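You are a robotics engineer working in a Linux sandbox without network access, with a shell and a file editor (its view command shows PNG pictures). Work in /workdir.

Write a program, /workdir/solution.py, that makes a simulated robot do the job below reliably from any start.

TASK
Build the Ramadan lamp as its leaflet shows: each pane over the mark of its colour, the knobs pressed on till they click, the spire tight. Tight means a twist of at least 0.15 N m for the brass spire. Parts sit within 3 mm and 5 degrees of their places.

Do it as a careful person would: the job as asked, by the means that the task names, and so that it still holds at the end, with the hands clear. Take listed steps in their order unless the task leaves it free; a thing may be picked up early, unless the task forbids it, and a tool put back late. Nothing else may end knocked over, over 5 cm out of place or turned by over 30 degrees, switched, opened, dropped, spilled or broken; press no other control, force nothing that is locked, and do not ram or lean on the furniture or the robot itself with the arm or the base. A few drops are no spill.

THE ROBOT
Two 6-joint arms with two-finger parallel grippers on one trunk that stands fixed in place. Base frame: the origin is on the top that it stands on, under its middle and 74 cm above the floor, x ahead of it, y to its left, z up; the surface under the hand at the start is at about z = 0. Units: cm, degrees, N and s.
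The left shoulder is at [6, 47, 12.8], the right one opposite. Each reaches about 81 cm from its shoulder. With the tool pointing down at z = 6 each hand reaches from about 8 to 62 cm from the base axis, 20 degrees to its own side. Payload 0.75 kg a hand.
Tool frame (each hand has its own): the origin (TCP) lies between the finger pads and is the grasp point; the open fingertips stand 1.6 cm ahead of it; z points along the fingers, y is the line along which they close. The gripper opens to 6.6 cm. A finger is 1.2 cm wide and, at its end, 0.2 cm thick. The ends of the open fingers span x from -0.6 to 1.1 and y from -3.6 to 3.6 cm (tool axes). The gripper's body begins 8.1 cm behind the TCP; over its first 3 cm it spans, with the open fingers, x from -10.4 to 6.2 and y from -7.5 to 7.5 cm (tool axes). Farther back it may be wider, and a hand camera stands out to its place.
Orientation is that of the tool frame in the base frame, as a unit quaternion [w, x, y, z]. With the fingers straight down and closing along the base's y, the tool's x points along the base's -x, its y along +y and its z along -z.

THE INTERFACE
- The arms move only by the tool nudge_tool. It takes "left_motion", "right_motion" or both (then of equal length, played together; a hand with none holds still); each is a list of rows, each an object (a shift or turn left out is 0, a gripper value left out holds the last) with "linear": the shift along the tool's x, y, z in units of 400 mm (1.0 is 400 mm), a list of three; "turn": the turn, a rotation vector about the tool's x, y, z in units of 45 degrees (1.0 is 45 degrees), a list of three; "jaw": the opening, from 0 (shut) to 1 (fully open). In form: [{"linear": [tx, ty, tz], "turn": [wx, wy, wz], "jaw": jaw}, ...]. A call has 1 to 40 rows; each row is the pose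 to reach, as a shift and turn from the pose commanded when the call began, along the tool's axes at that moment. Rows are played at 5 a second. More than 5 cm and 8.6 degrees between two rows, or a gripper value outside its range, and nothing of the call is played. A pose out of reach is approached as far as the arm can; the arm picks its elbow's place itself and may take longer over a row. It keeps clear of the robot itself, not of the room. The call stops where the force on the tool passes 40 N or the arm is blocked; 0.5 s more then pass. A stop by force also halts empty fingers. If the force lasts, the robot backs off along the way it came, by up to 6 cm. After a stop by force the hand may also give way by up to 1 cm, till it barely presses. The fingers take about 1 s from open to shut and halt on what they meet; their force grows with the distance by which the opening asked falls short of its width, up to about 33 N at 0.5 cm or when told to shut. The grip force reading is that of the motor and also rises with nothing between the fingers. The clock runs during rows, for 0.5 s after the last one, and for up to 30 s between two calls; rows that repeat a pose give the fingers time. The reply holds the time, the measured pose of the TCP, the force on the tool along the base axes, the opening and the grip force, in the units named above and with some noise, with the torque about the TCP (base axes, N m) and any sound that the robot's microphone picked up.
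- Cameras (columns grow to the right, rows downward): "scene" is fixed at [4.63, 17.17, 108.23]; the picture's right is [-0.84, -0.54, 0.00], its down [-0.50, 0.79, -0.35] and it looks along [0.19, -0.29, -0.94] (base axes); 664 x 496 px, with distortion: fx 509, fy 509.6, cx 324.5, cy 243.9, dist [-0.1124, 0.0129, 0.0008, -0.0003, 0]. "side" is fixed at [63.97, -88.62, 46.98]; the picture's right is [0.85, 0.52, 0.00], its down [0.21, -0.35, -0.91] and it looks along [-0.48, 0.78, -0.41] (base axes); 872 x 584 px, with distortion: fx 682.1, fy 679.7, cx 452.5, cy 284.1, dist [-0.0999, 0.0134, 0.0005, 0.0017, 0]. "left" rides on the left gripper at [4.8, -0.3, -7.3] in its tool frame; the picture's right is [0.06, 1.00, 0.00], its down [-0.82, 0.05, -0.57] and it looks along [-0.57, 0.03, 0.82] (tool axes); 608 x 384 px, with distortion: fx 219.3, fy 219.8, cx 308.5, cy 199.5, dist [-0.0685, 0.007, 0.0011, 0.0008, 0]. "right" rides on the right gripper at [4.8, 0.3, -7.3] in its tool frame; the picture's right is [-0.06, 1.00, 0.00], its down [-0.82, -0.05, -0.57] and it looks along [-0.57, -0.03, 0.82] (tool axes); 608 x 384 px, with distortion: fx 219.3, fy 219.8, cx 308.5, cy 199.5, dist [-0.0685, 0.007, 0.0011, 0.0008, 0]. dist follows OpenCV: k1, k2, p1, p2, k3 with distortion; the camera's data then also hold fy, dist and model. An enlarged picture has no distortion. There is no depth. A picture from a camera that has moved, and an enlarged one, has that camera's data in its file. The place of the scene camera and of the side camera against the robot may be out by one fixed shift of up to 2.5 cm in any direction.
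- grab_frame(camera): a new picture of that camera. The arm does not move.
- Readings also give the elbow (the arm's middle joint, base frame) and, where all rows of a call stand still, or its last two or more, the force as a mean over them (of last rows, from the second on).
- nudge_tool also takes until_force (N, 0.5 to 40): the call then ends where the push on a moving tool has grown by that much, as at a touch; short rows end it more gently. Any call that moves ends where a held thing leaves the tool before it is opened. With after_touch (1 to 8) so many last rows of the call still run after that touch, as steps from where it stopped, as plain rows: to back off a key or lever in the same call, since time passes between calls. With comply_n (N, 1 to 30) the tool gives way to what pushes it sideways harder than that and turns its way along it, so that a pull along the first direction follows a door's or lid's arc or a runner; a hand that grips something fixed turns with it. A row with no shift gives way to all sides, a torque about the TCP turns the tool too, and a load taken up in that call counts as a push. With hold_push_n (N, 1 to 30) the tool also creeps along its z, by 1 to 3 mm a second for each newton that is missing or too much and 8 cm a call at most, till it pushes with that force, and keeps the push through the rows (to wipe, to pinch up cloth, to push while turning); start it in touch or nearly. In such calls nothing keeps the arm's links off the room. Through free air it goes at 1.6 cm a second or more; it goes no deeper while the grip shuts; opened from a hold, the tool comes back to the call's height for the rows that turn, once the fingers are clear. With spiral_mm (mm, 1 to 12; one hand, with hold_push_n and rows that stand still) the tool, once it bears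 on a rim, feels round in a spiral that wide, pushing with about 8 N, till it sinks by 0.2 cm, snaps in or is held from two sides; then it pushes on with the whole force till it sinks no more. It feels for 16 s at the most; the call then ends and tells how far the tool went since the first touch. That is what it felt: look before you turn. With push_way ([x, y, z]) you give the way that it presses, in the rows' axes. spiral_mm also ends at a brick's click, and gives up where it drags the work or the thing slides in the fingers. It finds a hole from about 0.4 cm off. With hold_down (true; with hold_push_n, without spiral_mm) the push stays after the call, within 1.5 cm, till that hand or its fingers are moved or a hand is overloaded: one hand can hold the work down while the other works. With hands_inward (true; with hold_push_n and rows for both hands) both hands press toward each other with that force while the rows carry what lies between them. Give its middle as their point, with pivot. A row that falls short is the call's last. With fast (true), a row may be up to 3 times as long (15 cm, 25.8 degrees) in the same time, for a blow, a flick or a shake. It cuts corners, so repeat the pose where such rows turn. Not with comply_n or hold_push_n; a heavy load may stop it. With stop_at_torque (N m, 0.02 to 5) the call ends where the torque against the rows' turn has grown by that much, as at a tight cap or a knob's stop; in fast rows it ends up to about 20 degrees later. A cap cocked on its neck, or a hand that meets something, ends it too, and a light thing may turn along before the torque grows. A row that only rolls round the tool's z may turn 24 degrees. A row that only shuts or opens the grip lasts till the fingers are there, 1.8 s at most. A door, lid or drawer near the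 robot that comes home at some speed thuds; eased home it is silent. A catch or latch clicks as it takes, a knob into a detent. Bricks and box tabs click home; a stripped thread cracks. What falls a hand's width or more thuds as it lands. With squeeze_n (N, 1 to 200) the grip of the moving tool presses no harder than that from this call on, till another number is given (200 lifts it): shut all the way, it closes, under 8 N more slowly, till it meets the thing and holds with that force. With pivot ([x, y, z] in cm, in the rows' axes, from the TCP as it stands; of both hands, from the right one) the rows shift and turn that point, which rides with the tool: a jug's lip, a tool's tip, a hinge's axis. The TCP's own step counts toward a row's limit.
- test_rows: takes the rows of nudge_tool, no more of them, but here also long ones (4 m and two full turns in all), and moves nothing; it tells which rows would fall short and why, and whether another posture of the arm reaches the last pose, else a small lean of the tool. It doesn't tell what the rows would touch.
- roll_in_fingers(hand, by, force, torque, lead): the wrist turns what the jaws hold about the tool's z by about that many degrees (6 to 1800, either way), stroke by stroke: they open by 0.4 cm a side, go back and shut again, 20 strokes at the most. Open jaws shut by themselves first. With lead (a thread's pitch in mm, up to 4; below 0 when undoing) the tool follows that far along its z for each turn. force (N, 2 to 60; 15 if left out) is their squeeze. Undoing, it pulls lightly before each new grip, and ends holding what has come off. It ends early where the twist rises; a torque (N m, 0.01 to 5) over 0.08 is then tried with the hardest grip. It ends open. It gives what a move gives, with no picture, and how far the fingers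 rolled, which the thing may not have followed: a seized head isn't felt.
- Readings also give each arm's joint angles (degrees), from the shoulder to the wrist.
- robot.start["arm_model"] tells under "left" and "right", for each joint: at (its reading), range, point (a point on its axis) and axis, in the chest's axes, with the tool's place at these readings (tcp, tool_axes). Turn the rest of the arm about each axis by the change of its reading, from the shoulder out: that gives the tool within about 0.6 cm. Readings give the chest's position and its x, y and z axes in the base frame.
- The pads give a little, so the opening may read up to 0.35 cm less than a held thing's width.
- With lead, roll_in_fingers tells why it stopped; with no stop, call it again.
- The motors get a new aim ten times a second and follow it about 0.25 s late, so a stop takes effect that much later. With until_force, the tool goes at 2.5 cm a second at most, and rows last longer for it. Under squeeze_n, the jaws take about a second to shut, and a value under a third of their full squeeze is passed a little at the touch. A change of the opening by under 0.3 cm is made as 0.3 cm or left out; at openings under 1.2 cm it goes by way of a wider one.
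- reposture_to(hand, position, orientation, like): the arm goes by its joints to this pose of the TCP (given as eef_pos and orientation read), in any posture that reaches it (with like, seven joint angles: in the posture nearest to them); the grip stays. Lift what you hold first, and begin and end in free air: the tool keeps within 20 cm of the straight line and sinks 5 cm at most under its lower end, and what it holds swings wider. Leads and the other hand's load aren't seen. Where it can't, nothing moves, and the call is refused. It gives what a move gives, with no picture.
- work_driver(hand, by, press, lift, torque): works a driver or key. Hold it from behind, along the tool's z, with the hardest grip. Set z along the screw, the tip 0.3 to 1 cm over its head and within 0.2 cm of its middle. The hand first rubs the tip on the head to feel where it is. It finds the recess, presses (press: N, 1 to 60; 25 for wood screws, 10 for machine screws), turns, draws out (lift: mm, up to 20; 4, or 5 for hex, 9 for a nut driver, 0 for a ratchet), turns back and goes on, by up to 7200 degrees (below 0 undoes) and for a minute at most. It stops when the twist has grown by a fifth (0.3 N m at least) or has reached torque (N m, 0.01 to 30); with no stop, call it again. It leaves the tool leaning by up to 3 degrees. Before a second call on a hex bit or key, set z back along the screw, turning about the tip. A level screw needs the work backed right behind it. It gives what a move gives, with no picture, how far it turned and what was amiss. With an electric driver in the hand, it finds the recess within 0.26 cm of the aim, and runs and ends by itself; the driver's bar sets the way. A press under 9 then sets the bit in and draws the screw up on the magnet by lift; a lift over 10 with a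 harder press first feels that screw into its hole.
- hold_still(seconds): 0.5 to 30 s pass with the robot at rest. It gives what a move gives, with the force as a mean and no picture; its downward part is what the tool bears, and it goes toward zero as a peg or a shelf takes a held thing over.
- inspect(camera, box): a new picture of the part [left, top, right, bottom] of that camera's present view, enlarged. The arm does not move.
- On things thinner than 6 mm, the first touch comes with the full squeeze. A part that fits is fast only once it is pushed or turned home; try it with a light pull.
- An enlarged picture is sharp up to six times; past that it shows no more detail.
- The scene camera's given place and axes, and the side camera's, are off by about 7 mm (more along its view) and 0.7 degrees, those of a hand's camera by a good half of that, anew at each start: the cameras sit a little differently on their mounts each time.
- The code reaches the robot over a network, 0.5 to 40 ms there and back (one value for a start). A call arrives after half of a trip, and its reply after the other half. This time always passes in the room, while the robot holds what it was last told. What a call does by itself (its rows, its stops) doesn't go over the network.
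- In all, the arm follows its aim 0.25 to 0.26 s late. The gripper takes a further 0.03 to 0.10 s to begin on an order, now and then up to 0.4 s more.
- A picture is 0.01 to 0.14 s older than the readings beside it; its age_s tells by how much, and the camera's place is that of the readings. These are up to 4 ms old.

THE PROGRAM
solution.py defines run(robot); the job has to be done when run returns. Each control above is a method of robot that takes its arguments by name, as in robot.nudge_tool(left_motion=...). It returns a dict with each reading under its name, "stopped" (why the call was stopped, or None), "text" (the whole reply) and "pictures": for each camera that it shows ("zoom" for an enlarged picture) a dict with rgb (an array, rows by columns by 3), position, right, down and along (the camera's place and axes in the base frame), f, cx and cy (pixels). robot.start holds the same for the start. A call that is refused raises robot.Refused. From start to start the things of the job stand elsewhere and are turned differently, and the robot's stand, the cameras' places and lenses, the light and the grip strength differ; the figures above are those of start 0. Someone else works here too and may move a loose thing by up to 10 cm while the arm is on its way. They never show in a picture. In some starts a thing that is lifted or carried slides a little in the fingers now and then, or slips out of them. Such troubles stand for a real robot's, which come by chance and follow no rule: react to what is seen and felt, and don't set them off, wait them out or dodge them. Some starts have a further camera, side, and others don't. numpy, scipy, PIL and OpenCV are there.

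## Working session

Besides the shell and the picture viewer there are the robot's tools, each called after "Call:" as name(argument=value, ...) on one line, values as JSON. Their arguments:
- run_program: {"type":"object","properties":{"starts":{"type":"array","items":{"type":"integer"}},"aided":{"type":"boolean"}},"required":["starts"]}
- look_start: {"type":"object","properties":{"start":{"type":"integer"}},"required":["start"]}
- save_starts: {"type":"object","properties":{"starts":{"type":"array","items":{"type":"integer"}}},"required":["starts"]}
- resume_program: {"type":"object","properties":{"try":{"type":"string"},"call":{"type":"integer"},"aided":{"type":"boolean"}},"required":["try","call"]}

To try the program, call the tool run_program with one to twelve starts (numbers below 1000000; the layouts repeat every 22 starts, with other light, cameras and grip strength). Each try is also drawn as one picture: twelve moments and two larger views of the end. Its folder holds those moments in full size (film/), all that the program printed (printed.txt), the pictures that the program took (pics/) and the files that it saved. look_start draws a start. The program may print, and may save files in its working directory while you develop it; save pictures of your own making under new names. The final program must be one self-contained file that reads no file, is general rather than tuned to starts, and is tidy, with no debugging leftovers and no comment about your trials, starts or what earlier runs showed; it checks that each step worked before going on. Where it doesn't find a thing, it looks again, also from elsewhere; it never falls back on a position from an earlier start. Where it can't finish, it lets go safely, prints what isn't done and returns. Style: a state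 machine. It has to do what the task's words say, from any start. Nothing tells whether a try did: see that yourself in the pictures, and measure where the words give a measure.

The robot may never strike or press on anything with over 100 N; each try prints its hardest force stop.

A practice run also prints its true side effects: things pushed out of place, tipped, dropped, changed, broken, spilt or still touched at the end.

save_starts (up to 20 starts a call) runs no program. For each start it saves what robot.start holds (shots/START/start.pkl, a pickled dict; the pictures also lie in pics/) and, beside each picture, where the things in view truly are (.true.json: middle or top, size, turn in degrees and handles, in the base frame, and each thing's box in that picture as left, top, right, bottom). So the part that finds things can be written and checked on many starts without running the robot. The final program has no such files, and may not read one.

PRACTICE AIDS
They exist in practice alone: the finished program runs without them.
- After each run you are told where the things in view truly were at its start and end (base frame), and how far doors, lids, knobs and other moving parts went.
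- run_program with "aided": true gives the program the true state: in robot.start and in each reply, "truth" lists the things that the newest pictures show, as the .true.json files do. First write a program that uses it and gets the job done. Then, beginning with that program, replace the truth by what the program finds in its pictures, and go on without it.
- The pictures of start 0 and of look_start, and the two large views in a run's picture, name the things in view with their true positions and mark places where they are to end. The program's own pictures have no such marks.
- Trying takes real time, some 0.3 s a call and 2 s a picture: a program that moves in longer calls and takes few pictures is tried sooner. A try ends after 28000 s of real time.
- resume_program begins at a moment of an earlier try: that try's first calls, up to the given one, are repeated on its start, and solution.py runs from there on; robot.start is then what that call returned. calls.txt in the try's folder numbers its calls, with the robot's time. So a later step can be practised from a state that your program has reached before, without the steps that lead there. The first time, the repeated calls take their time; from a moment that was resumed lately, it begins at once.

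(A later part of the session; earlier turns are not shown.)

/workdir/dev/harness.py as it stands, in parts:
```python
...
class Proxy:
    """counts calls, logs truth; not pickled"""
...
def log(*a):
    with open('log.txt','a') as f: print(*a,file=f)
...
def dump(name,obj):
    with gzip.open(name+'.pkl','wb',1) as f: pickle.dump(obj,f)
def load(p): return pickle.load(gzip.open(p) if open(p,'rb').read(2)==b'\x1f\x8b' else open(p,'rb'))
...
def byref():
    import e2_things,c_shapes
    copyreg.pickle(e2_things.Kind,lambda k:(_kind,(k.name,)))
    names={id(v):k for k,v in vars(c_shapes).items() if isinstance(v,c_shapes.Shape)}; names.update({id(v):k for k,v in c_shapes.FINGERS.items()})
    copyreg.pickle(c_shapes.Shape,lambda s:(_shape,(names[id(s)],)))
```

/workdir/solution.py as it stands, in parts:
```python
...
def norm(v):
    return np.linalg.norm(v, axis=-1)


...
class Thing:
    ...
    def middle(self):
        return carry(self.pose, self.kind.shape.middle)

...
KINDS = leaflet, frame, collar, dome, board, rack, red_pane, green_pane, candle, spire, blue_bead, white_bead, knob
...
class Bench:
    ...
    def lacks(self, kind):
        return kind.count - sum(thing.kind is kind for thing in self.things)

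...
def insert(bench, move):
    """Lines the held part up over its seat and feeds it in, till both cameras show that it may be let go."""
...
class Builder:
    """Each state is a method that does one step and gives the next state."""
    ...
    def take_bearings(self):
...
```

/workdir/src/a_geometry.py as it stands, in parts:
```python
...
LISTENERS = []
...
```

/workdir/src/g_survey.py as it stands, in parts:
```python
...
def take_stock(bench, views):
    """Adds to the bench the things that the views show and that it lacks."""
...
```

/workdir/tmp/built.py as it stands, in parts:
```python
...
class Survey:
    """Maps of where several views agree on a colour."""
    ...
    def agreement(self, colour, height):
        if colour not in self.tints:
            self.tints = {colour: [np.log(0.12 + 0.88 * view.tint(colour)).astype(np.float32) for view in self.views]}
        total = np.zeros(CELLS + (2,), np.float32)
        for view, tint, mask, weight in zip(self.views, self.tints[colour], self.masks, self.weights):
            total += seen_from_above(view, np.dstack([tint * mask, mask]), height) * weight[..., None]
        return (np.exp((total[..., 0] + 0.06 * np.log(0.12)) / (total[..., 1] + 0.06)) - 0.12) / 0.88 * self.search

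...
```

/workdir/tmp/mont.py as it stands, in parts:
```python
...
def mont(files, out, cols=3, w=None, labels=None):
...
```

```bash
cd /workdir; cat dev/harness.py; cat tmp/lv.py; sed -n 1,135p src/d_vision.py
```

```text
import os; os.environ["OPENBLAS_NUM_THREADS"]="1"
import re,sys,pickle,time,copy,glob; sys.path.insert(0,'/workdir/src')
import numpy as np
np.set_printoptions(precision=2,suppress=True,linewidth=200)
class Proxy:
    """counts calls, logs truth; not pickled"""
    def __init__(s,robot): s._r=robot; s.start=robot.start; s.Refused=robot.Refused; s.n=0; s.truth=[]; s.t=0; s.on_truth=lambda t:0
    def __getattr__(s,name):
        if name.startswith('__'): raise AttributeError(name)
        f=getattr(s._r,name)
        def call(**k):
            s.n+=1; r=f(**k); s.t=r.get('time_s',s.t)
            if 'truth' in r: s.truth=r['truth']; name=='inspect' and s.on_truth(s.truth)
            t=r.get('text','')
            odd=[l for l in t.split('\n') if not re.match(r'(left_|right_|time_s|chest |stops so far|(left|right) joints allow)',l)]
            if name=='inspect': odd=[l for l in odd if 'heard' in l]
            if odd or r.get('stopped'): log('   [%d]'%s.n,r.get('stopped'),' / '.join(odd)[:400])
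            return r
        return call
    def __reduce__(s): return (type(None),())
def log(*a):
    with open('log.txt','a') as f: print(*a,file=f)
import gzip
def dump(name,obj):
    with gzip.open(name+'.pkl','wb',1) as f: pickle.dump(obj,f)
def load(p): return pickle.load(gzip.open(p) if open(p,'rb').read(2)==b'\x1f\x8b' else open(p,'rb'))
def revive(b,robot):
    for a in b.arms: a.robot=robot
def noter(robot,pics=True):
    """replacement for note(): logs words and writes overlay pictures"""
    import cv2
    from show import bgr,dots,mont
    def note(*a,view=None,bodies=(),sightings=None,moves=None):
        log('%d %ds'%(robot.n,robot.t),*a)
        if not pics: return
        if view is not None:
            im=bgr(view)
            for s,p in bodies: dots(im,view,s,p)
            cv2.imwrite('n%04d.jpg'%robot.n,im)
        if sightings:
            ims={}
            for s in sightings:
                p=s.pose
                dots(ims.setdefault(id(s.view),bgr(s.view)),s.view,s.shape,p,(255,0,255) if s.doubts[0]==0 else (255,255,0),s.others,sp=4)
            mont(list(ims.values()),'n%04d.jpg'%robot.n,len(ims),500)
            if pics>1: dump('s%04d'%robot.n,(sightings,moves))
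    return note
import copyreg
def _kind(name):
    import e2_things
    return next(k for k in e2_things.KINDS if k.name==name)
def _shape(name):
    import c_shapes
    return c_shapes.FINGERS[name] if name in (1,-1) else getattr(c_shapes,name)
def byref():
    import e2_things,c_shapes
    copyreg.pickle(e2_things.Kind,lambda k:(_kind,(k.name,)))
    names={id(v):k for k,v in vars(c_shapes).items() if isinstance(v,c_shapes.Shape)}; names.update({id(v):k for k,v in c_shapes.FINGERS.items()})
    copyreg.pickle(c_shapes.Shape,lambda s:(_shape,(names[id(s)],)))
import sys,json; sys.path.insert(0,'/workdir/dev')
from drive import *
from show import bgr,dots,mont
byref()
def machine(run,n=None):
    ns=sorted(int(re.search(r'c(\d+)\.pkl',p).group(1)) for p in glob.glob(f'/workdir/runs/{run}/c[0-9]*.pkl'))
    k=ns[-1] if n is None else max([m for m in ns if m<=n] or ns[:1])
    m=load(f'/workdir/runs/{run}/c{k}.pkl')[0]
    for a in m.bench.arms: [a.__dict__.setdefault(*kv) for kv in (('sore',[]),('berth',0.),('balks',0))]
    return m
def view(run,n,b,width=6.6,side=None):
    files=sorted(int(os.path.basename(f).split('_')[0]) for f in glob.glob(f'/workdir/runs/{run}/pics/*_zoom.json'))
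    calls=[int(l.split()[0]) for l in open(f'/workdir/runs/{run}/calls.txt') if 'inspect' in l][-len(files):]
    n=files[calls.index(n)]
    p=json.load(open(f'/workdir/runs/{run}/pics/{n:03d}_zoom.json')); p['rgb']=cv2.imread(f'/workdir/runs/{run}/pics/{n:03d}_zoom.png')[...,::-1].copy()
    best=None
    for a in b.arms:
        if side and a.side!=side: continue
        w=a.width; a.width=width; v=View(a,p); a.width=w
        if np.isfinite(v.q).all() and (best is None or norm(v.pose[:3,3]-a.shoulder[:3,3])<norm(best.pose[:3,3]-best.arm.shoulder[:3,3])): best=v
    return best
from b_arm import *

# ------------------------------------------------------------------------------------------ vision


def ramp(value, low, high):
    return np.clip((value - low) / (high - low), 0, 1)


FINE = (0.12, 0.08, 0.06)  # how far edges are looked for, round by round, once a shape is nearly in place
NEAREST = 0.5
TABLE_HUE = np.array([-0.23, 0.11], np.float32)  # logarithms of red and of blue over green


def sample(image, pixels):
    flat = pixels.reshape(-1, pixels.shape[-2], 2).astype(np.float32)
    values = cv2.remap(image, flat, None, cv2.INTER_LINEAR, borderMode=cv2.BORDER_REPLICATE)
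    return values.reshape(pixels.shape[:-1] + image.shape[2:])


def in_front(polygon):
    """The part of a polygon, given in a camera's axes, that lies before its lens."""
    kept = []
    for a, b in zip(polygon, np.roll(polygon, -1, 0)):
        if a[2] >= NEAREST:
            kept.append(a)
        if (a[2] >= NEAREST) != (b[2] >= NEAREST):
            kept.append(a + (b - a) * (NEAREST - a[2]) / (b[2] - a[2]))
    return np.array(kept)


class View:
    """An undistorted picture of a hand camera."""

    def __init__(self, arm, picture):
        self.arm, self.rgb = arm, picture["rgb"]
        self.focal, self.centre = picture["f"], np.array([picture["cx"], picture["cy"]])
        self.size = np.array(self.rgb.shape[1::-1])
        self.q = joints_for(inv(arm.shoulder) @ camera_pose(picture) @ inv(arm.mount))
        self.width = arm.width
        self.place()

    def place(self):
        """Puts the camera, and the fingers in front of it, where the calibration has them."""
        tool = self.arm.links(displaced(self.q, motion(self.arm.errors[0])))[2]
        self.pose = tool @ self.arm.eye
        self.blockers = [(shape, tool @ pose) for shape, pose in fingers(self.width)]

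    def pixels(self, points):
        local = carry(inv(self.pose), points)
        return local[..., :2] / np.maximum(local[..., 2:], 0.1) * self.focal + self.centre

    def inside(self, pixels, border=3):
        return np.all((pixels >= border) & (pixels < self.size - 1 - border), -1)

    def scale(self, point):
        """Pixels to the cm at a point."""
        return self.focal / np.maximum(carry(inv(self.pose), point)[..., 2], 1)

    def hidden(self, points, bodies):
        local, hidden = carry(inv(self.pose), points), np.zeros(len(points), bool)
        for shape, pose in bodies:
            hidden[~hidden] = shape.hides(inv(self.pose) @ pose, local[~hidden])
        return hidden

    @lru_cache(12)
    def smooth(self, sigma=0.8):
        return cv2.GaussianBlur(self.rgb.astype(np.float32), (0, 0), sigma)

    @lru_cache(12)
    def tint(self, colour):
        """How much each pixel has a colour, from 0 to 1; the table serves as the standard."""
        logs = np.log(self.smooth() + 6)
        hue, light = logs[..., ::2] - logs[..., 1:2], logs[..., 1]
        table = norm(hue[::6, ::6] - TABLE_HUE) < 0.13
        table.flat[0] |= not table.any()
        warm, cold = np.moveaxis(hue - (np.median(hue[::6, ::6][table], 0) if table.mean() > 0.05 else TABLE_HUE), -1, 0)
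        light = light - np.median(light[::6, ::6][table])
        if colour == "brass":
            return ramp(warm - cold, 0.64, 1.04) * ramp(warm, 0.98, 0.78) * ramp(warm, 0.08, 0.23)
        if colour == "red":
            return ramp(warm, 0.5, 0.75) * ramp(warm + cold, -0.1, 0.15)
        if colour == "green":
            return ramp(warm, 0.15, 0) * ramp(warm + cold, -0.2, -0.45)
        if colour == "blue":
            return ramp(cold, 0.12, 0.35)
        if colour == "table":
            return ramp(np.hypot(warm, cold), 0.24, 0.14) * ramp(light, -1.0, -0.7)
        pale = ramp(warm, 0.08, 0.18) * ramp(warm, 0.6, 0.5) * ramp(cold, -0.75, -0.55)
        if colour == "white":
            return pale * ramp(light, -0.3, 0.35)
        wood = pale * ramp(cold, -0.12, -0.22) * ramp(light, 0.75, 0.55)
        return wood if colour == "wood" else np.maximum(wood, np.maximum(self.tint("red"), self.tint("green")))

    @lru_cache(4)
    def edge_distances(self):
        """For each of eight directions, how many pixels away the nearest edge with such a normal is."""
        gx, gy = (cv2.Sobel(self.smooth(1.2), -1, *order) for order in ((1, 0), (0, 1)))
        edges = cv2.Canny(gx.astype(np.int16), gy.astype(np.int16), 8, 18, L2gradient=True) > 0
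        angle = np.degrees(np.arctan2(2 * np.sum(gx * gy, -1), np.sum(gx ** 2 - gy ** 2, -1))) / 2
        return np.array([cv2.distanceTransform((~edges | (abs(wrap(angle - 22.5 * k, 180)) > 17)).astype(np.uint8), cv2.DIST_L2, 3)
                         for k in range(8)])

    def silhouette(self, bodies):
        mask = np.zeros(self.size[::-1], np.uint8)
        for shape, pose in bodies:
            triangles = carry(inv(self.pose) @ pose, shape.corners)[shape.triangles]
            triangles = triangles[(triangles[..., 2].max(1) > NEAREST) & (np.linalg.det(triangles) < 0)]
            whole = triangles[..., 2].min(1) >= NEAREST
            for group in [triangles[whole]] + [in_front(triangle)[None] for triangle in triangles[~whole]]:
                for outline in np.round(8 * (group[..., :2] / group[..., 2:] * self.focal + self.centre)).astype(np.int32):
                    cv2.fillConvexPoly(mask, outline, 1, shift=3)
        return mask

    def uncovered(self, bodies):
        """A mask of the pixels that show neither these bodies nor the fingers."""
        return 1 - cv2.dilate(self.silhouette(self.blockers + list(bodies)), np.ones((5, 5), np.uint8))

    def edges(self, shape, pose, others, spacing, outline_only=False):
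        """Points on the visible edges (in the shape's axes) and the edges' normals in the picture."""
        ends = shape.corners[shape.edges]
        facing = np.einsum("eki,ei->ek", shape.beside, carry(inv(pose), self.pose[:3, 3]) - ends[:, 0]) > 0
        chosen = facing[:, 0] != facing[:, 1]
        if not outline_only:
            chosen |= shape.creased & facing.all(1)
        ends, outward = ends[chosen], shape.beside[chosen].sum(1)
        tips = self.pixels(carry(pose, ends))
        astray = np.any((tips.max(1) < 0) | (tips.min(1) > self.size), 1)
        lengths = np.minimum(norm(tips[:, 1] - tips[:, 0]), 2000) * ~astray
        total = np.cumsum(lengths)
        marks = np.arange(spacing / 2, lengths.sum(), spacing)
        edge = np.searchsorted(total, marks)
        along = ends[edge, 1] - ends[edge, 0]
        points = ends[edge, 1] - along * ((total[edge] - marks) / lengths[edge])[:, None]
        world = carry(pose, points)
```

```bash
cd /workdir; cat > dev/survey_only.py <<'E'
import sys; sys.path.insert(0,'/workdir/dev')
from drive import *
def run(robot):
    byref(); robot=Proxy(robot); a_geometry.LISTENERS.append(lambda *a,machine=None,**k:log('%d %ds'%(robot.n,robot.t),*a))
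    known=[]
    def on_truth(truth):
        for t in truth:
            if not any(k['name']==t['name'] and norm(np.subtract(k['centre'],t['centre']))<.3 for k in known): known.append(t)
    robot.on_truth=on_truth; on_truth(robot.start.get('truth',[]))
    real=j_machine.take_stock
    def stock(bench,views):
        dump('survey',(bench,views,known)); real(bench,views)
    j_machine.take_stock=stock
    m=Builder(robot)
    for _ in range(3):
        try: m.take_bearings(); break
        except Setback as e: log('SETBACK',e); m.bench.setbacks+=1
    print([(k.name,m.bench.lacks(k)) for k in KINDS if m.bench.lacks(k)],len(known))
E
cp dev/survey_only.py solution.py
```

```text
(no output)
```

Call:
run_program(starts=[104,106,107,105,126,148,108,109], aided=true)

```text
start 104: the program ran to its end; ended at 236 s after 143 calls; force stops 0; side effects: none; picture: runs/049_start104/film.png
truly, at the start (base frame, cm): six-sided frame middle [33.7, 5.0, 7.3], turned -12.0 degrees; battery candle middle [48.5, 9.0, 4.3], turned -151.0 degrees; red pane middle [44.1, 44.1, 5.7], turned 4.0 degrees; green pane middle [45.0, 31.5, 5.7], turned 4.0 degrees; red pane middle [44.4, 39.9, 5.7], turned 4.0 degrees; green pane middle [45.2, 27.3, 5.7], turned 4.0 degrees; red pane middle [44.7, 35.7, 5.7], turned 4.0 degrees; green pane middle [45.5, 23.1, 5.7], turned 4.0 degrees; six-sided collar middle [40.4, -16.4, 1.7], turned -92.0 degrees; brass dome middle [58.0, -31.4, 5.9], turned 123.0 degrees; large blue bead middle [16.1, 2.9, 1.1], turned 151.0 degrees; small white bead middle [27.9, 26.1, 0.8], turned -155.0 degrees; corner knob middle [10.2, -8.8, 0.6], turned 116.0 degrees; corner knob middle [29.3, -14.2, 0.6], turned -126.0 degrees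; corner knob middle [45.7, -27.6, 0.6], turned 25.0 degrees; corner knob middle [28.8, -10.2, 0.6], turned 29.0 degrees
truly, at the end (base frame, cm): six-sided frame middle [33.7, 5.0, 7.3], turned -12.0 degrees; battery candle middle [48.5, 9.0, 4.3], turned -151.0 degrees; red pane middle [44.1, 44.1, 5.7], turned 4.0 degrees; green pane middle [45.0, 31.5, 5.7], turned 4.0 degrees; red pane middle [44.4, 39.9, 5.7], turned 4.0 degrees; green pane middle [45.2, 27.3, 5.7], turned 4.0 degrees; red pane middle [44.7, 35.7, 5.7], turned 4.0 degrees; green pane middle [45.5, 23.1, 5.7], turned 4.0 degrees; six-sided collar middle [40.4, -16.4, 1.7], turned -92.0 degrees; brass dome middle [58.0, -31.4, 5.9], turned 123.0 degrees; large blue bead middle [16.1, 2.9, 1.1], turned 151.0 degrees; small white bead middle [27.9, 26.1, 0.8], turned -155.0 degrees; corner knob middle [10.2, -8.8, 0.6], turned 116.0 degrees; corner knob middle [29.3, -14.2, 0.6], turned -126.0 degrees; corner knob middle [45.7, -27.6, 0.6], turned 25.0 degrees; corner knob middle [28.8, -10.2, 0.6], turned 29.0 degrees
[('knob', 3)] 16

start 106: the program ran to its end; ended at 243 s after 145 calls; force stops 0; side effects: none; picture: runs/049_start106/film.png
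truly, at the start (base frame, cm): six-sided frame middle [23.3, 9.3, 7.3], turned -89.0 degrees; battery candle middle [0.0, 16.8, 4.3], turned 50.0 degrees; red pane middle [23.3, 41.9, 5.7], turned 25.0 degrees; green pane middle [28.7, 30.5, 5.7], turned 25.0 degrees; red pane middle [25.1, 38.1, 5.7], turned 25.0 degrees; green pane middle [30.5, 26.7, 5.7], turned 25.0 degrees; red pane middle [26.9, 34.3, 5.7], turned 25.0 degrees; green pane middle [32.3, 22.9, 5.7], turned 25.0 degrees; six-sided collar middle [32.6, -12.5, 1.7], turned -90.0 degrees; brass dome middle [27.8, -28.4, 5.9], turned 86.0 degrees; large blue bead middle [11.9, 35.7, 1.1], turned 101.0 degrees; small white bead middle [8.4, 17.9, 0.8], turned 24.0 degrees; corner knob middle [12.0, 0.7, 0.6], turned 36.0 degrees; corner knob middle [3.6, -6.6, 0.6], turned 156.0 degrees; corner knob middle [12.0, 7.5, 0.6], turned -70.0 degrees; corner knob middle [22.3, -9.5, 0.6], turned 158.0 degrees
truly, at the end (base frame, cm): six-sided frame middle [23.3, 9.3, 7.3], turned -89.0 degrees; battery candle middle [0.0, 16.8, 4.3], turned 50.0 degrees; red pane middle [23.3, 41.9, 5.7], turned 25.0 degrees; green pane middle [28.7, 30.5, 5.7], turned 25.0 degrees; red pane middle [25.1, 38.1, 5.7], turned 25.0 degrees; green pane middle [30.5, 26.7, 5.7], turned 25.0 degrees; red pane middle [26.9, 34.3, 5.7], turned 25.0 degrees; green pane middle [32.3, 22.9, 5.7], turned 25.0 degrees; six-sided collar middle [32.6, -12.5, 1.7], turned -90.0 degrees; brass dome middle [27.8, -28.4, 5.9], turned 86.0 degrees; large blue bead middle [11.9, 35.7, 1.1], turned 101.0 degrees; corner knob middle [12.0, 0.7, 0.6], turned 36.0 degrees; corner knob middle [3.6, -6.6, 0.6], turned 156.0 degrees; corner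 knob middle [12.0, 7.5, 0.6], turned -70.0 degrees; corner knob middle [22.3, -9.5, 0.6], turned 158.0 degrees; corner knob middle [1.5, -16.2, 0.6], turned 144.0 degrees
[] 16

start 107: the program ran to its end; ended at 381 s after 237 calls; force stops 0; side effects: none; picture: runs/049_start107/film.png
truly, at the start (base frame, cm): six-sided frame middle [20.5, 5.2, 7.3], turned -31.0 degrees; battery candle middle [35.9, 10.9, 4.3], turned -32.0 degrees; red pane middle [23.7, 43.5, 5.7], turned 7.0 degrees; green pane middle [25.2, 31.0, 5.7], turned 7.0 degrees; red pane middle [24.2, 39.4, 5.7], turned 7.0 degrees; green pane middle [25.7, 26.9, 5.7], turned 7.0 degrees; red pane middle [24.7, 35.2, 5.7], turned 7.0 degrees; green pane middle [26.2, 22.7, 5.7], turned 7.0 degrees; six-sided collar middle [31.5, -16.0, 1.7], turned -90.0 degrees; brass dome middle [38.6, -31.0, 5.9], turned 177.0 degrees; small white bead middle [4.4, 19.5, 0.8], turned 76.0 degrees; corner knob middle [21.4, -9.4, 0.6], turned 136.0 degrees; corner knob middle [7.2, -31.4, 0.6], turned -112.0 degrees; corner knob middle [39.0, -1.6, 0.6], turned -65.0 degrees; corner knob middle [8.3, -10.4, 0.6], turned -152.0 degrees; corner knob middle [25.5, -35.7, 0.6], turned 120.0 degrees
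truly, at the end (base frame, cm): six-sided frame middle [22.4, 10.1, 7.3], turned -34.0 degrees; battery candle middle [35.9, 10.9, 4.3], turned -32.0 degrees; red pane middle [23.7, 43.5, 5.7], turned 7.0 degrees; green pane middle [25.2, 31.0, 5.7], turned 7.0 degrees; red pane middle [24.2, 39.4, 5.7], turned 7.0 degrees; green pane middle [25.7, 26.9, 5.7], turned 7.0 degrees; red pane middle [24.7, 35.2, 5.7], turned 7.0 degrees; green pane middle [26.2, 22.7, 5.7], turned 7.0 degrees; six-sided collar middle [31.5, -16.0, 1.7], turned -90.0 degrees; brass dome middle [38.6, -31.0, 5.9], turned 177.0 degrees; large blue bead middle [42.9, 25.2, 1.1], turned 56.0 degrees; small white bead middle [4.4, 19.5, 0.8], turned 76.0 degrees; corner knob middle [21.4, -9.4, 0.6], turned 136.0 degrees; corner knob middle [7.2, -31.4, 0.6], turned -112.0 degrees; corner knob middle [39.0, -1.6, 0.6], turned -65.0 degrees; corner knob middle [8.3, -10.4, 0.6], turned -152.0 degrees
[] 18

start 105: the program ran to its end; ended at 243 s after 144 calls; force stops 0; side effects: none; picture: runs/049_start105/film.png
truly, at the start (base frame, cm): six-sided frame middle [31.2, 11.9, 7.3], turned -77.0 degrees; battery candle middle [44.6, 14.4, 4.3], turned -13.0 degrees; red pane middle [34.3, 46.8, 5.7], turned 8.0 degrees; green pane middle [36.2, 34.3, 5.7], turned 8.0 degrees; red pane middle [34.9, 42.6, 5.7], turned 8.0 degrees; green pane middle [36.8, 30.2, 5.7], turned 8.0 degrees; red pane middle [35.6, 38.5, 5.7], turned 8.0 degrees; green pane middle [37.4, 26.0, 5.7], turned 8.0 degrees; six-sided collar middle [39.3, -9.5, 1.7], turned -107.0 degrees; brass dome middle [42.9, -31.2, 5.9], turned -94.0 degrees; large blue bead middle [45.5, 30.2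, 1.1], turned -39.0 degrees; small white bead middle [46.5, 35.2, 0.8], turned -101.0 degrees; corner knob middle [26.5, -25.6, 1.9], turned -158.0 degrees; corner knob middle [23.7, -37.1, 0.6], turned -151.0 degrees; corner knob middle [10.4, -19.0, 0.6], turned 47.0 degrees; corner knob middle [47.1, 6.0, 0.6], turned -143.0 degrees
truly, at the end (base frame, cm): six-sided frame middle [31.2, 11.9, 7.3], turned -77.0 degrees; battery candle middle [44.6, 14.4, 4.3], turned -13.0 degrees; red pane middle [34.3, 46.8, 5.7], turned 8.0 degrees; green pane middle [36.2, 34.3, 5.7], turned 8.0 degrees; red pane middle [34.9, 42.6, 5.7], turned 8.0 degrees; green pane middle [36.8, 30.2, 5.7], turned 8.0 degrees; red pane middle [35.6, 38.5, 5.7], turned 8.0 degrees; green pane middle [37.4, 26.0, 5.7], turned 8.0 degrees; six-sided collar middle [39.3, -9.5, 1.7], turned -107.0 degrees; brass dome middle [42.9, -31.2, 5.9], turned -94.0 degrees; large blue bead middle [45.5, 30.2, 1.1], turned -39.0 degrees; small white bead middle [46.5, 35.2, 0.8], turned -101.0 degrees; corner knob middle [26.5, -25.6, 1.9], turned -158.0 degrees; corner knob middle [23.7, -37.1, 0.6], turned -151.0 degrees; corner knob middle [10.4, -19.0, 0.6], turned 47.0 degrees; corner knob middle [47.1, 6.0, 0.6], turned -143.0 degrees
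[] 16

start 126: the program ran to its end; ended at 234 s after 144 calls; force stops 0; side effects: none; picture: runs/049_start126/film.png
truly, at the start (base frame, cm): six-sided frame middle [33.7, 5.0, 7.3], turned -12.0 degrees; battery candle middle [48.5, 9.0, 4.3], turned -151.0 degrees; red pane middle [44.1, 44.1, 5.7], turned 4.0 degrees; green pane middle [45.0, 31.5, 5.7], turned 4.0 degrees; red pane middle [44.4, 39.9, 5.7], turned 4.0 degrees; green pane middle [45.2, 27.3, 5.7], turned 4.0 degrees; red pane middle [44.7, 35.7, 5.7], turned 4.0 degrees; green pane middle [45.5, 23.1, 5.7], turned 4.0 degrees; six-sided collar middle [40.4, -16.4, 1.7], turned -92.0 degrees; brass dome middle [58.0, -31.4, 5.9], turned 123.0 degrees; large blue bead middle [16.1, 2.9, 1.1], turned 151.0 degrees; small white bead middle [27.9, 26.1, 0.8], turned -155.0 degrees; corner knob middle [10.2, -8.8, 0.6], turned 116.0 degrees; corner knob middle [29.3, -14.2, 0.6], turned -126.0 degrees; corner knob middle [45.7, -27.6, 0.6], turned 25.0 degrees; corner knob middle [28.8, -10.2, 0.6], turned 29.0 degrees
truly, at the end (base frame, cm): six-sided frame middle [33.7, 5.0, 7.3], turned -12.0 degrees; battery candle middle [48.5, 9.0, 4.3], turned -151.0 degrees; red pane middle [44.1, 44.1, 5.7], turned 4.0 degrees; green pane middle [45.0, 31.5, 5.7], turned 4.0 degrees; red pane middle [44.4, 39.9, 5.7], turned 4.0 degrees; green pane middle [45.2, 27.3, 5.7], turned 4.0 degrees; red pane middle [44.7, 35.7, 5.7], turned 4.0 degrees; green pane middle [45.5, 23.1, 5.7], turned 4.0 degrees; six-sided collar middle [40.4, -16.4, 1.7], turned -92.0 degrees; brass dome middle [58.0, -31.4, 5.9], turned 123.0 degrees; large blue bead middle [16.1, 2.9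, 1.1], turned 151.0 degrees; small white bead middle [27.9, 26.1, 0.8], turned -155.0 degrees; corner knob middle [10.2, -8.8, 0.6], turned 116.0 degrees; corner knob middle [29.3, -14.2, 0.6], turned -126.0 degrees; corner knob middle [45.7, -27.6, 0.6], turned 25.0 degrees; corner knob middle [28.8, -10.2, 0.6], turned 29.0 degrees
[] 16

start 148: the program ran to its end; ended at 242 s after 144 calls; force stops 0; side effects: none; picture: runs/049_start148/film.png
truly, at the start (base frame, cm): six-sided frame middle [33.7, 5.0, 7.3], turned -12.0 degrees; battery candle middle [48.5, 9.0, 4.3], turned -151.0 degrees; red pane middle [44.1, 44.1, 5.7], turned 4.0 degrees; green pane middle [45.0, 31.5, 5.7], turned 4.0 degrees; red pane middle [44.4, 39.9, 5.7], turned 4.0 degrees; green pane middle [45.2, 27.3, 5.7], turned 4.0 degrees; red pane middle [44.7, 35.7, 5.7], turned 4.0 degrees; green pane middle [45.5, 23.1, 5.7], turned 4.0 degrees; six-sided collar middle [40.4, -16.4, 1.7], turned -92.0 degrees; brass dome middle [58.0, -31.4, 5.9], turned 123.0 degrees; large blue bead middle [16.1, 2.9, 1.1], turned 151.0 degrees; small white bead middle [27.9, 26.1, 0.8], turned -155.0 degrees; corner knob middle [10.2, -8.8, 0.6], turned 116.0 degrees; corner knob middle [29.3, -14.2, 0.6], turned -126.0 degrees; corner knob middle [45.7, -27.6, 0.6], turned 25.0 degrees; corner knob middle [28.8, -10.2, 0.6], turned 29.0 degrees
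truly, at the end (base frame, cm): six-sided frame middle [33.7, 5.0, 7.3], turned -12.0 degrees; battery candle middle [48.5, 9.0, 4.3], turned -151.0 degrees; red pane middle [44.1, 44.1, 5.7], turned 4.0 degrees; green pane middle [45.0, 31.5, 5.7], turned 4.0 degrees; red pane middle [44.4, 39.9, 5.7], turned 4.0 degrees; green pane middle [45.2, 27.3, 5.7], turned 4.0 degrees; red pane middle [44.7, 35.7, 5.7], turned 4.0 degrees; green pane middle [45.5, 23.1, 5.7], turned 4.0 degrees; six-sided collar middle [40.4, -16.4, 1.7], turned -92.0 degrees; brass dome middle [58.0, -31.4, 5.9], turned 123.0 degrees; large blue bead middle [16.1, 2.9, 1.1], turned 151.0 degrees; small white bead middle [27.9, 26.1, 0.8], turned -155.0 degrees; corner knob middle [10.2, -8.8, 0.6], turned 116.0 degrees; corner knob middle [29.3, -14.2, 0.6], turned -126.0 degrees; corner knob middle [45.7, -27.6, 0.6], turned 25.0 degrees; corner knob middle [28.8, -10.2, 0.6], turned 29.0 degrees
[] 16

start 108: the program ran to its end; ended at 238 s after 142 calls; force stops 0; side effects: none; picture: runs/049_start108/film.png
truly, at the start (base frame, cm): six-sided frame middle [44.2, -8.5, 7.3], turned -90.0 degrees; battery candle middle [46.1, 8.5, 4.3], turned -165.0 degrees; red pane middle [36.5, 26.9, 5.7], turned 1.0 degrees; green pane middle [36.8, 14.3, 5.7], turned 1.0 degrees; red pane middle [36.6, 22.7, 5.7], turned 1.0 degrees; green pane middle [36.9, 10.1, 5.7], turned 1.0 degrees; red pane middle [36.7, 18.5, 5.7], turned 1.0 degrees; green pane middle [37.0, 5.9, 5.7], turned 1.0 degrees; six-sided collar middle [43.3, -30.5, 1.7], turned -96.0 degrees; brass dome middle [53.3, -51.9, 5.9], turned 121.0 degrees; large blue bead middle [46.7, 19.8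, 1.1], turned 135.0 degrees; small white bead middle [22.1, 6.5, 0.8], turned -139.0 degrees; corner knob middle [31.5, -12.7, 0.6], turned -56.0 degrees; corner knob middle [28.7, -27.3, 0.6], turned -143.0 degrees; corner knob middle [19.0, -9.3, 0.6], turned 10.0 degrees; corner knob middle [20.4, -33.9, 1.9], turned 70.0 degrees
truly, at the end (base frame, cm): six-sided frame middle [44.2, -8.5, 7.3], turned -90.0 degrees; battery candle middle [46.1, 8.5, 4.3], turned -165.0 degrees; red pane middle [36.5, 26.9, 5.7], turned 1.0 degrees; green pane middle [36.8, 14.3, 5.7], turned 1.0 degrees; red pane middle [36.6, 22.7, 5.7], turned 1.0 degrees; green pane middle [36.9, 10.1, 5.7], turned 1.0 degrees; red pane middle [36.7, 18.5, 5.7], turned 1.0 degrees; green pane middle [37.0, 5.9, 5.7], turned 1.0 degrees; six-sided collar middle [43.3, -30.5, 1.7], turned -96.0 degrees; brass dome middle [53.3, -51.9, 5.9], turned 121.0 degrees; large blue bead middle [46.7, 19.8, 1.1], turned 135.0 degrees; small white bead middle [22.1, 6.5, 0.8], turned -139.0 degrees; corner knob middle [31.5, -12.7, 0.6], turned -56.0 degrees; corner knob middle [28.7, -27.3, 0.6], turned -143.0 degrees; corner knob middle [19.0, -9.3, 0.6], turned 10.0 degrees; corner knob middle [20.4, -33.9, 1.9], turned 70.0 degrees
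[] 16

start 109: the program ran to its end; ended at 414 s after 239 calls; force stops 0; side effects: none; picture: runs/049_start109/film.png
truly, at the start (base frame, cm): six-sided frame middle [15.1, 3.0, 7.3], turned 92.0 degrees; battery candle middle [36.9, 16.3, 4.3], turned -55.0 degrees; red pane middle [27.1, 38.2, 5.7], turned -8.0 degrees; green pane middle [25.2, 25.7, 5.7], turned -8.0 degrees; red pane middle [26.4, 34.0, 5.7], turned -8.0 degrees; green pane middle [24.6, 21.5, 5.7], turned -8.0 degrees; red pane middle [25.8, 29.9, 5.7], turned -8.0 degrees; green pane middle [24.0, 17.4, 5.7], turned -8.0 degrees; six-sided collar middle [27.8, -17.9, 1.7], turned -102.0 degrees; brass dome middle [25.9, -42.1, 5.9], turned -78.0 degrees; large blue bead middle [33.6, -1.2, 1.1], turned 64.0 degrees; small white bead middle [36.8, 39.9, 0.8], turned -68.0 degrees; corner knob middle [8.6, -9.9, 0.6], turned 176.0 degrees; corner knob middle [13.8, -29.8, 1.9], turned -106.0 degrees; corner knob middle [42.1, -29.4, 0.6], turned -19.0 degrees; corner knob middle [-0.5, -8.8, 0.6], turned 71.0 degrees
truly, at the end (base frame, cm): six-sided frame middle [15.1, 3.0, 7.3], turned 92.0 degrees; battery candle middle [36.9, 16.3, 4.3], turned -55.0 degrees; red pane middle [27.1, 38.2, 5.7], turned -8.0 degrees; green pane middle [25.2, 25.7, 5.7], turned -8.0 degrees; red pane middle [26.4, 34.0, 5.7], turned -8.0 degrees; green pane middle [24.6, 21.5, 5.7], turned -8.0 degrees; red pane middle [25.8, 29.9, 5.7], turned -8.0 degrees; green pane middle [24.0, 17.4, 5.7], turned -8.0 degrees; six-sided collar middle [27.8, -17.9, 1.7], turned -102.0 degrees; brass dome middle [25.9, -42.1, 5.9], turned -78.0 degrees; large blue bead middle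 [33.6, -1.2, 1.1], turned 64.0 degrees; small white bead middle [36.8, 39.9, 0.8], turned -68.0 degrees; corner knob middle [8.6, -9.9, 0.6], turned 176.0 degrees; corner knob middle [13.8, -29.8, 1.9], turned -106.0 degrees; corner knob middle [42.1, -29.4, 0.6], turned -19.0 degrees; corner knob middle [-0.5, -8.8, 0.6], turned 71.0 degrees
[] 16
```

```bash
cd /workdir; cp tmp/final_v1.py solution.py; for s in 107 109; do cut -c1-170 runs/049_start$s/log.txt | tr '\n' '|' | cut -c1-2200; echo; done; cat > tmp/sv.py <<'E'
from lv import *
import g_survey
def survey(run):
    return load(f'/workdir/runs/{run}/survey.pkl')
if __name__=='__main__':
  for run in sys.argv[1:]:
    b,V,T=survey(run); t0=time.time()
    old=g_survey.recognise; L=[]
    def rec(thing,*a,**k):
        r=old(thing,*a,**k); L.append((thing.kind.name,thing.middle[:2].round(1).tolist(),round(float(r[1]),2))); return r
    g_survey.recognise=rec
    take_stock(b,V); g_survey.recognise=old
    print(run,[(k.name,b.lacks(k)) for k in KINDS if b.lacks(k)],'%.0fs'%(time.time()-t0))
    print('   ',' '.join('%s %s %.2f/%.2f'%(t.kind.name,t.middle[:2].round(1),*t.note) for t in b.things if t.kind in (knob,spire,dome,collar,board,white_bead,blue_bead,candle)))
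    print('    rejected',[l for l in L if l[2]<=0.4])
E
cd tmp; python sv.py 049_start104 049_start126 049_start148
```

```text
72 121s cal right 0.76|75 125s cal right 0.81|78 132s cal right 0.8|81 136s cal right 0.58|84 142s cal right 0.49|87 145s cal right 0.31|90 153s cal right 0.16|93 156s cal right 0.32|SETBACK the pictures of the frame do not agree|164 261s cal right 0.8|167 264s cal right 0.84|170 270s cal right 0.83|174 274s cal right 0.85|177 280s cal right 0.82|180 283s cal right 0.82|183 289s cal right 0.83|187 297s cal right 0.83|190 302s cal right 0.83|193 306s cal right 0.83|196 310s cal right 0.81|199 315s cal right 0.81|203 323s cal left 0.88|206 327s cal left 0.85|209 334s cal left 0.85|212 338s cal left 0.83|215 342s cal left 0.82|218 347s cal left 0.84|221 356s cal left 0.82|224 361s cal left 0.85|227 367s cal left 0.84|230 371s cal left 0.86|233 376s cal left 0.84|237 381s cal left 0.84|237 381s calibrated [22.89 10.21  0.    0.    0.   26.56] [0.06 0.02 0.02 0.02 0.03 0.01 0.03 0.04 0.03 0.04 0.02 0.02 0.02 0.02 0.02 0.02 0.01 0.01 0.01 0.01 0.02 0.01 0|237 381s stock [ 0.89 -0.91  0.93 -0.9   0.84 -0.88] []|

71 120s cal right 0.89|74 124s cal right 0.84|77 128s cal right 0.84|80 133s cal right 0.85|83 137s cal right 0.84|86 143s cal right 0.82|89 147s cal right 0.84|92 156s cal right 0.83|SETBACK no free way for the arm|165 284s cal right 0.85|169 290s cal right 0.85|172 294s cal right 0.84|175 299s cal right 0.85|178 303s cal right 0.83|181 309s cal right 0.82|184 314s cal right 0.83|187 322s cal right 0.82|190 327s cal right 0.88|194 333s cal right 0.84|197 337s cal right 0.85|200 341s cal right 0.85|204 353s cal left 0.79|207 358s cal left 0.8|211 364s cal left 0.8|214 369s cal left 0.84|217 373s cal left 0.81|220 377s cal left 0.78|223 381s cal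 left 0.8|227 394s cal left 0.81|230 398s cal left 0.81|233 402s cal left 0.81|236 406s cal left 0.84|239 413s cal left 0.79|239 413s calibrated [15.49  2.81  0.    0.    0.   31.68] [0.02 0.02 0.03 0.07 0.02 0.02 0.02 0.03 0.02 0.01 0.02 0.02 0.02 0.01 0.02 0.01 0.02 0.02 0.02 0.01 0.01 0.02 0|239 413s stock [ 0.84 -0.86  0.92 -0.9   0.84 -0.88] []|

049_start104 [('knob', 3)] 23s
    collar [ 40.5 -16.3] 0.85/0.89 dome [ 57.7 -30.9] 0.63/0.66 board [ 25.  -21.2] 0.30/0.47 candle [48.5  9. ] 0.63/0.73 spire [27.4 41.9] 0.61/0.68 blue bead [16.1  2.9] 0.85/0.86 white bead [63.2 70.7] 0.61/0.57 knob [ 28.7 -13.8] 0.55/0.60 knob [ 28.7 -10.1] 0.53/0.68 knob [ 46.  -27.7] 0.31/0.50
    rejected [('knob', [10.6, -8.6], 0.29), ('knob', [20.4, -20.6], 0.35)]
049_start126 [] 23s
    collar [ 40.4 -16.3] 0.87/0.91 dome [ 58.1 -31.3] 0.81/0.83 board [ 24.9 -21. ] 0.92/0.96 candle [48.5  9. ] 0.76/0.92 spire [27.4 41.9] 0.62/0.69 blue bead [16.   2.9] 0.86/0.86 white bead [27.8 26.1] 0.82/0.83 knob [ 29.1 -14. ] 0.69/0.79 knob [ 28.5 -10. ] 0.64/0.76 knob [ 20.1 -20.9] 0.58/0.63 knob [ 45.8 -27.9] 0.56/0.65 knob [ 47.7 -36.3] 0.56/0.65 knob [10.  -8.8] 0.51/0.57
    rejected []
049_start148 [] 24s
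    collar [ 40.2 -16.2] 0.87/0.92 dome [ 57.8 -31.4] 0.79/0.84 board [ 24.7 -21. ] 0.91/0.96 candle [48.2  9.1] 0.75/0.93 spire [26.9 42. ] 0.63/0.69 blue bead [15.8  2.9] 0.84/0.87 white bead [27.5 26.2] 0.79/0.82 knob [ 28.8 -14. ] 0.66/0.78 knob [ 28.3 -10. ] 0.64/0.79 knob [ 19.9 -20.8] 0.58/0.65 knob [ 45.5 -27.5] 0.54/0.63 knob [ 47.4 -36.6] 0.53/0.59 knob [ 9.9 -8.9] 0.47/0.56
    rejected []
```

```bash
cd /workdir/tmp; cat > sw.py <<'E'
from sv import *
run=sys.argv[1]; b,V,T=survey(run); S=Survey(V)
ims=[]
for c,h in (('brass',.65),('wood',1.1),('white',.8),('table',0)):
    a=S.agreement(c,h); ims.append(cv2.cvtColor((255*np.clip(a,0,1)).astype(np.uint8)[::-1,::-1],cv2.COLOR_GRAY2BGR))
mont(ims,'m.png',2,760)
mont([bgr(v) for v in V[11:]]+[bgr(V[7])],'m2.png',4,400)
for a in b.arms: print(a.errors)
E
python sw.py 049_start104
```

```text
[[-0.98 -0.23 -0.1   0.14  0.41 -0.01]
 [-1.05 -0.26 -0.28  3.16 -2.39  1.11]
 [-0.   -0.02 -0.1   0.01  0.03  0.03]
 [-0.02 -0.27 -0.01 -0.01 -0.04  0.1 ]]
[[ 0.1  -0.63 -0.08  0.33  0.42 -0.02]
 [-1.57 -0.09 -0.49  5.92  1.21 -1.41]
 [-0.   -0.05 -0.11  0.02  0.07 -0.01]
 [-0.45 -0.08 -0.03 -0.09  0.02 -0.04]]
```

View /workdir/tmp/m.png

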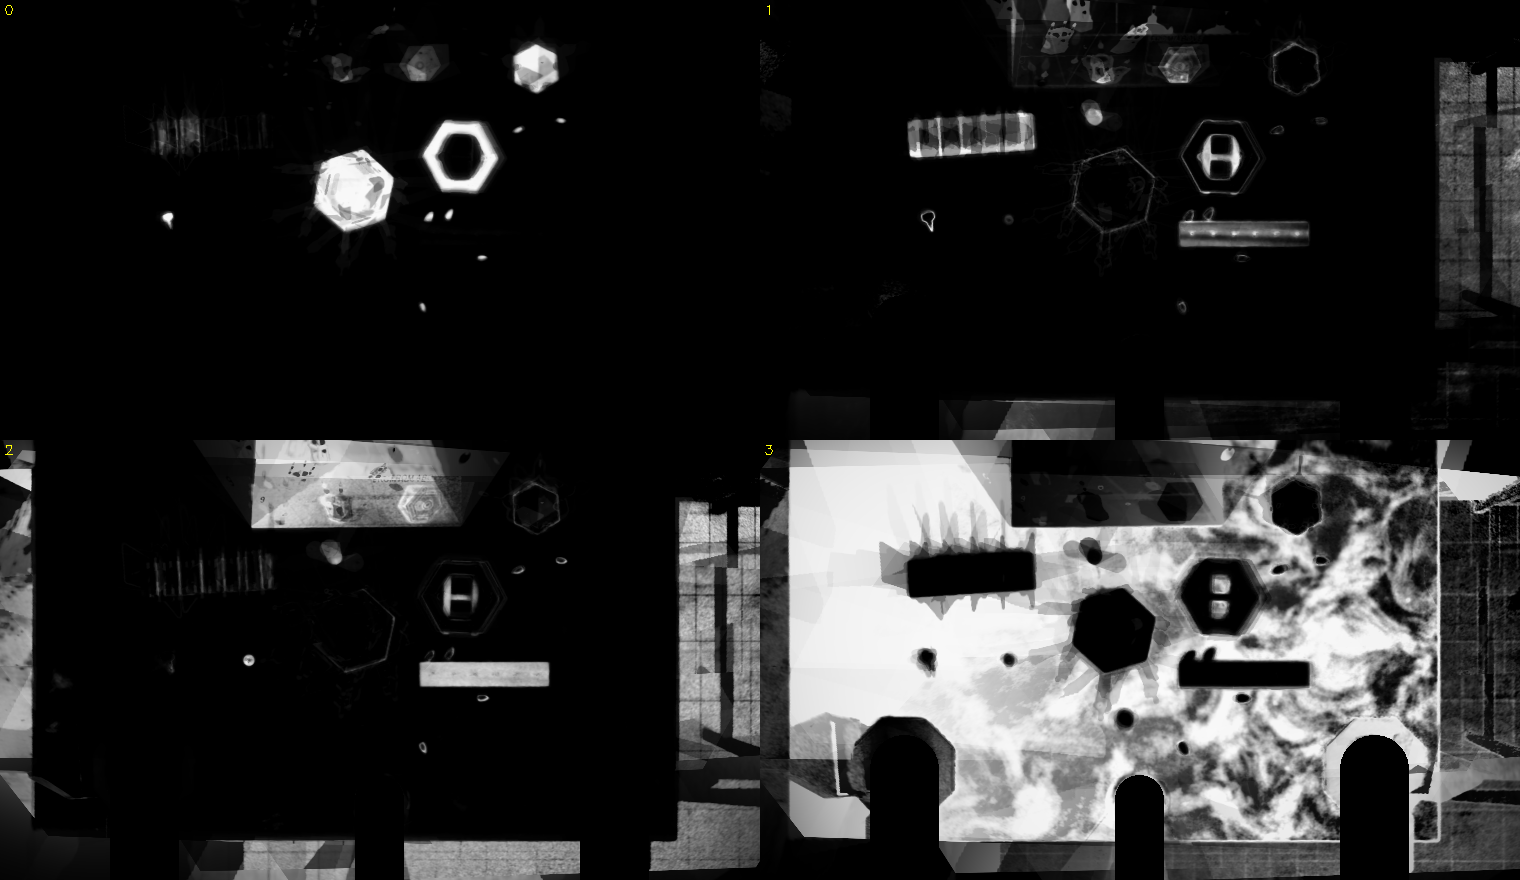

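View /workdir/tmp/m2.png

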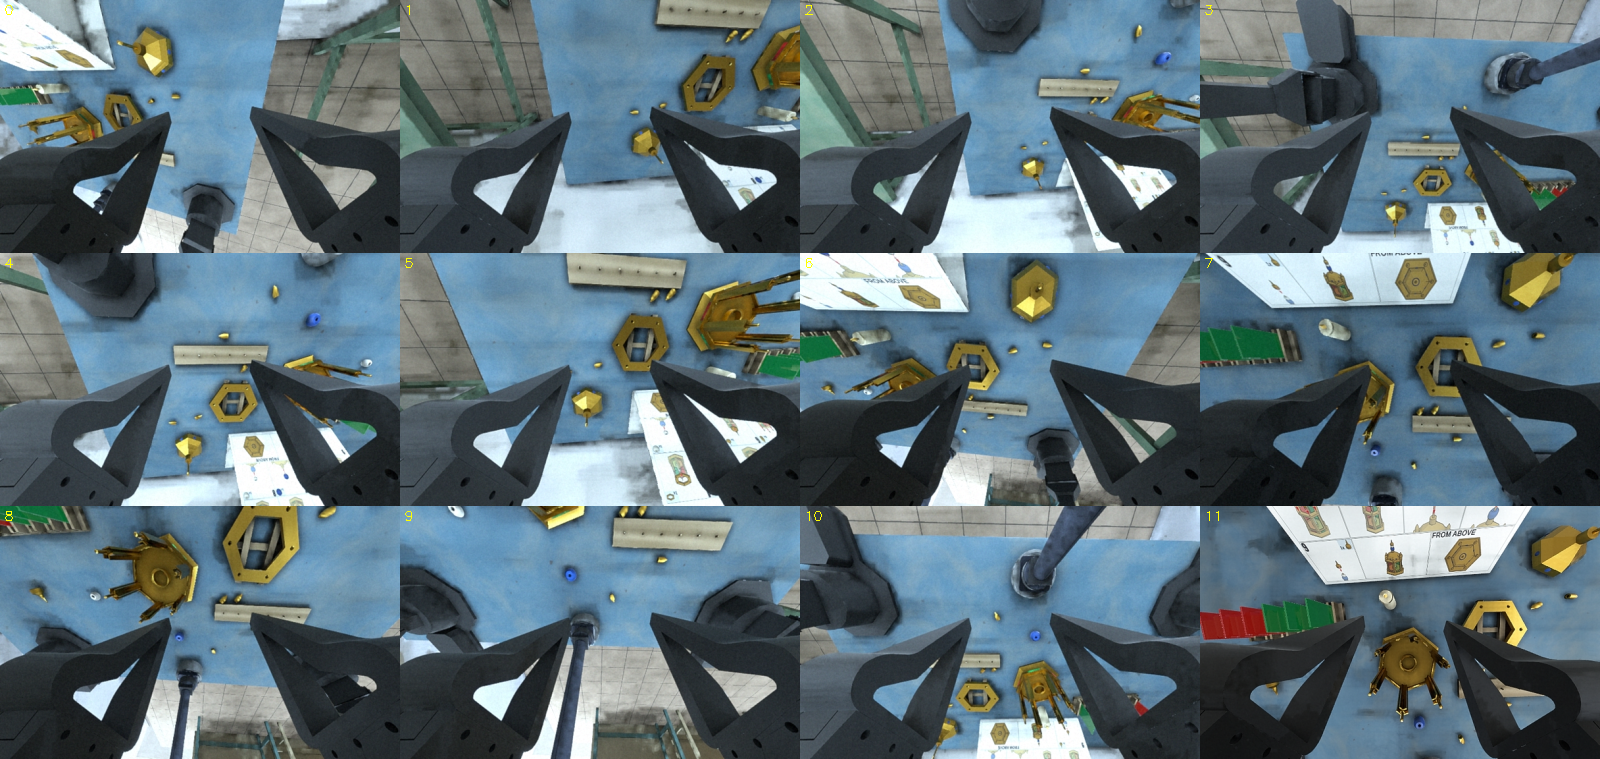

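```bash
cd /workdir; ls shots | tr '\n' ' '; ls shots/0 shots/0/pics; ls runs | sed 's/.*start//' | sort -n | uniq | tr '\n' ' '; cat > tmp/hue.py <<'E'
from lv import *
def mode(ims):
    H=[]
    for im in ims:
        l=np.log(cv2.GaussianBlur(im.astype(np.float32),(0,0),.8)+6)[::4,::4]; h=l[...,::2]-l[...,1:2]
        H.append(np.c_[h.reshape(-1,2),l[...,1].ravel()])
    H=np.vstack(H); H=H[(H[:,2]>np.log(60))&(H[:,1]-H[:,0]>.2)]
    c=np.median(H[:,:2],0)
    for _ in range(8): c=np.median(H[norm(H[:,:2]-c)<.1,:2],0)
    return c,np.exp(np.median(H[norm(H[:,:2]-c)<.1,2]))
if __name__=='__main__':
  seen=set()
  for d in sorted(glob.glob('/workdir/runs/0[34]*_start*'))[::-1]:
    s=d.split('start')[1]
    fs=sorted(glob.glob(d+'/pics/*_zoom.png'),key=lambda f:int(os.path.basename(f).split('_')[0]))[:22]
    if s in seen or len(fs)<22 or int(os.path.basename(fs[0]).split('_')[0])>10: continue
    seen.add(s); r=[mode([cv2.imread(f)[...,::-1] for f in part]) for part in (fs[:11],fs[11:])]
    print(s,*['%5.2f %5.2f %3d'%(*c,g) for c,g in r],sep=' | ')
E
cd tmp; python hue.py
```

```text
0 1 10 11 2 3 4 5 6 7 8 9 shots/0:
pics
start.pkl

shots/0/pics:
000_left.json
000_left.png
000_left.true.json
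000_right.json
000_right.png
000_right.true.json
000_scene.json
000_scene.png
000_scene.true.json
000_side.json
000_side.png
000_side.true.json
0 1 2 3 4 5 6 7 8 9 10 11 12 13 14 15 16 17 18 19 20 21 22 23 24 25 26 27 28 29 30 33 35 39 40 42 49 100 101 102 103 104 105 106 107 108 109 126 148 148 | -0.23  0.12  98 | -0.24  0.11 105
126 | -0.26  0.14 100 | -0.25  0.14 121
109 | -0.22  0.10  99 | -0.24  0.12 108
108 | -0.24  0.15 111 | -0.27  0.15 109
107 | -0.21  0.12 110 | -0.25  0.14 103
106 | -0.25  0.13  99 | -0.25  0.12 107
105 | -0.28  0.15 130 | -0.26  0.14 104
104 | -0.25  0.14 125 | -0.33  0.18 146
103 | -0.25  0.13 123 | -0.24  0.12 118
102 | -0.24  0.13 105 | -0.28  0.14 106
101 | -0.25  0.13 103 | -0.22  0.10 112
100 | -0.21  0.12 125 | -0.24  0.13 137
49 | -0.27  0.13 106 | -0.26  0.12 111
42 | -0.23  0.13  98 | -0.27  0.13 116
30 | -0.23  0.09 105 | -0.19  0.09 118
29 | -0.22  0.11 130 | -0.25  0.13 140
28 | -0.27  0.14  96 | -0.24  0.13 109
27 | -0.22  0.10 115 | -0.24  0.12 112
20 | -0.23  0.13 110 | -0.23  0.13 123
19 | -0.25  0.15 108 | -0.23  0.11 118
40 | -0.23  0.10 106 | -0.22  0.09 138
33 | -0.23  0.12 116 | -0.27  0.15 111
21 | -0.26  0.11  96 | -0.25  0.12 103
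18 | -0.26  0.15 131 | -0.25  0.15 115
39 | -0.28  0.13 101 | -0.26  0.13 111
35 | -0.22  0.11 112 | -0.26  0.15 106
16 | -0.26  0.13 101 | -0.29  0.14 102
14 | -0.24  0.14 107 | -0.24  0.11 119
7 | -0.21  0.09 122 | -0.22  0.09 125
24 | -0.24  0.13 107 | -0.24  0.13 103
17 | -0.26  0.13  96 | -0.24  0.15 108
15 | -0.24  0.12 107 | -0.24  0.10 121
13 | -0.14  0.07 106 | -0.20  0.09 126
12 | -0.23  0.10 107 | -0.22  0.11 113
8 | -0.24  0.12  98 | -0.27  0.16 101
6 | -0.27  0.15 100 | -0.26  0.15 102
26 | -0.31  0.18 102 | -0.23  0.12 101
25 | -0.30  0.11 104 | -0.28  0.15 101
23 | -0.22  0.12  99 | -0.25  0.14 104
22 | -0.24  0.11 119 | -0.19  0.10 126
9 | -0.26  0.10 116 | -0.27  0.13 121
5 | -0.26  0.12 104 | -0.28  0.13 110
4 | -0.25  0.14 104 | -0.29  0.16 118
3 | -0.26  0.13 102 | -0.18  0.11 106
11 | -0.30  0.16 110 | -0.28  0.14 118
10 | -0.25  0.15 142 | -0.24  0.13 145
1 | -0.26  0.14 105 | -0.22  0.11 106
2 | -0.24  0.14  97 | -0.26  0.11  92
0 | -0.24  0.12 113 | -0.26  0.15 113
```

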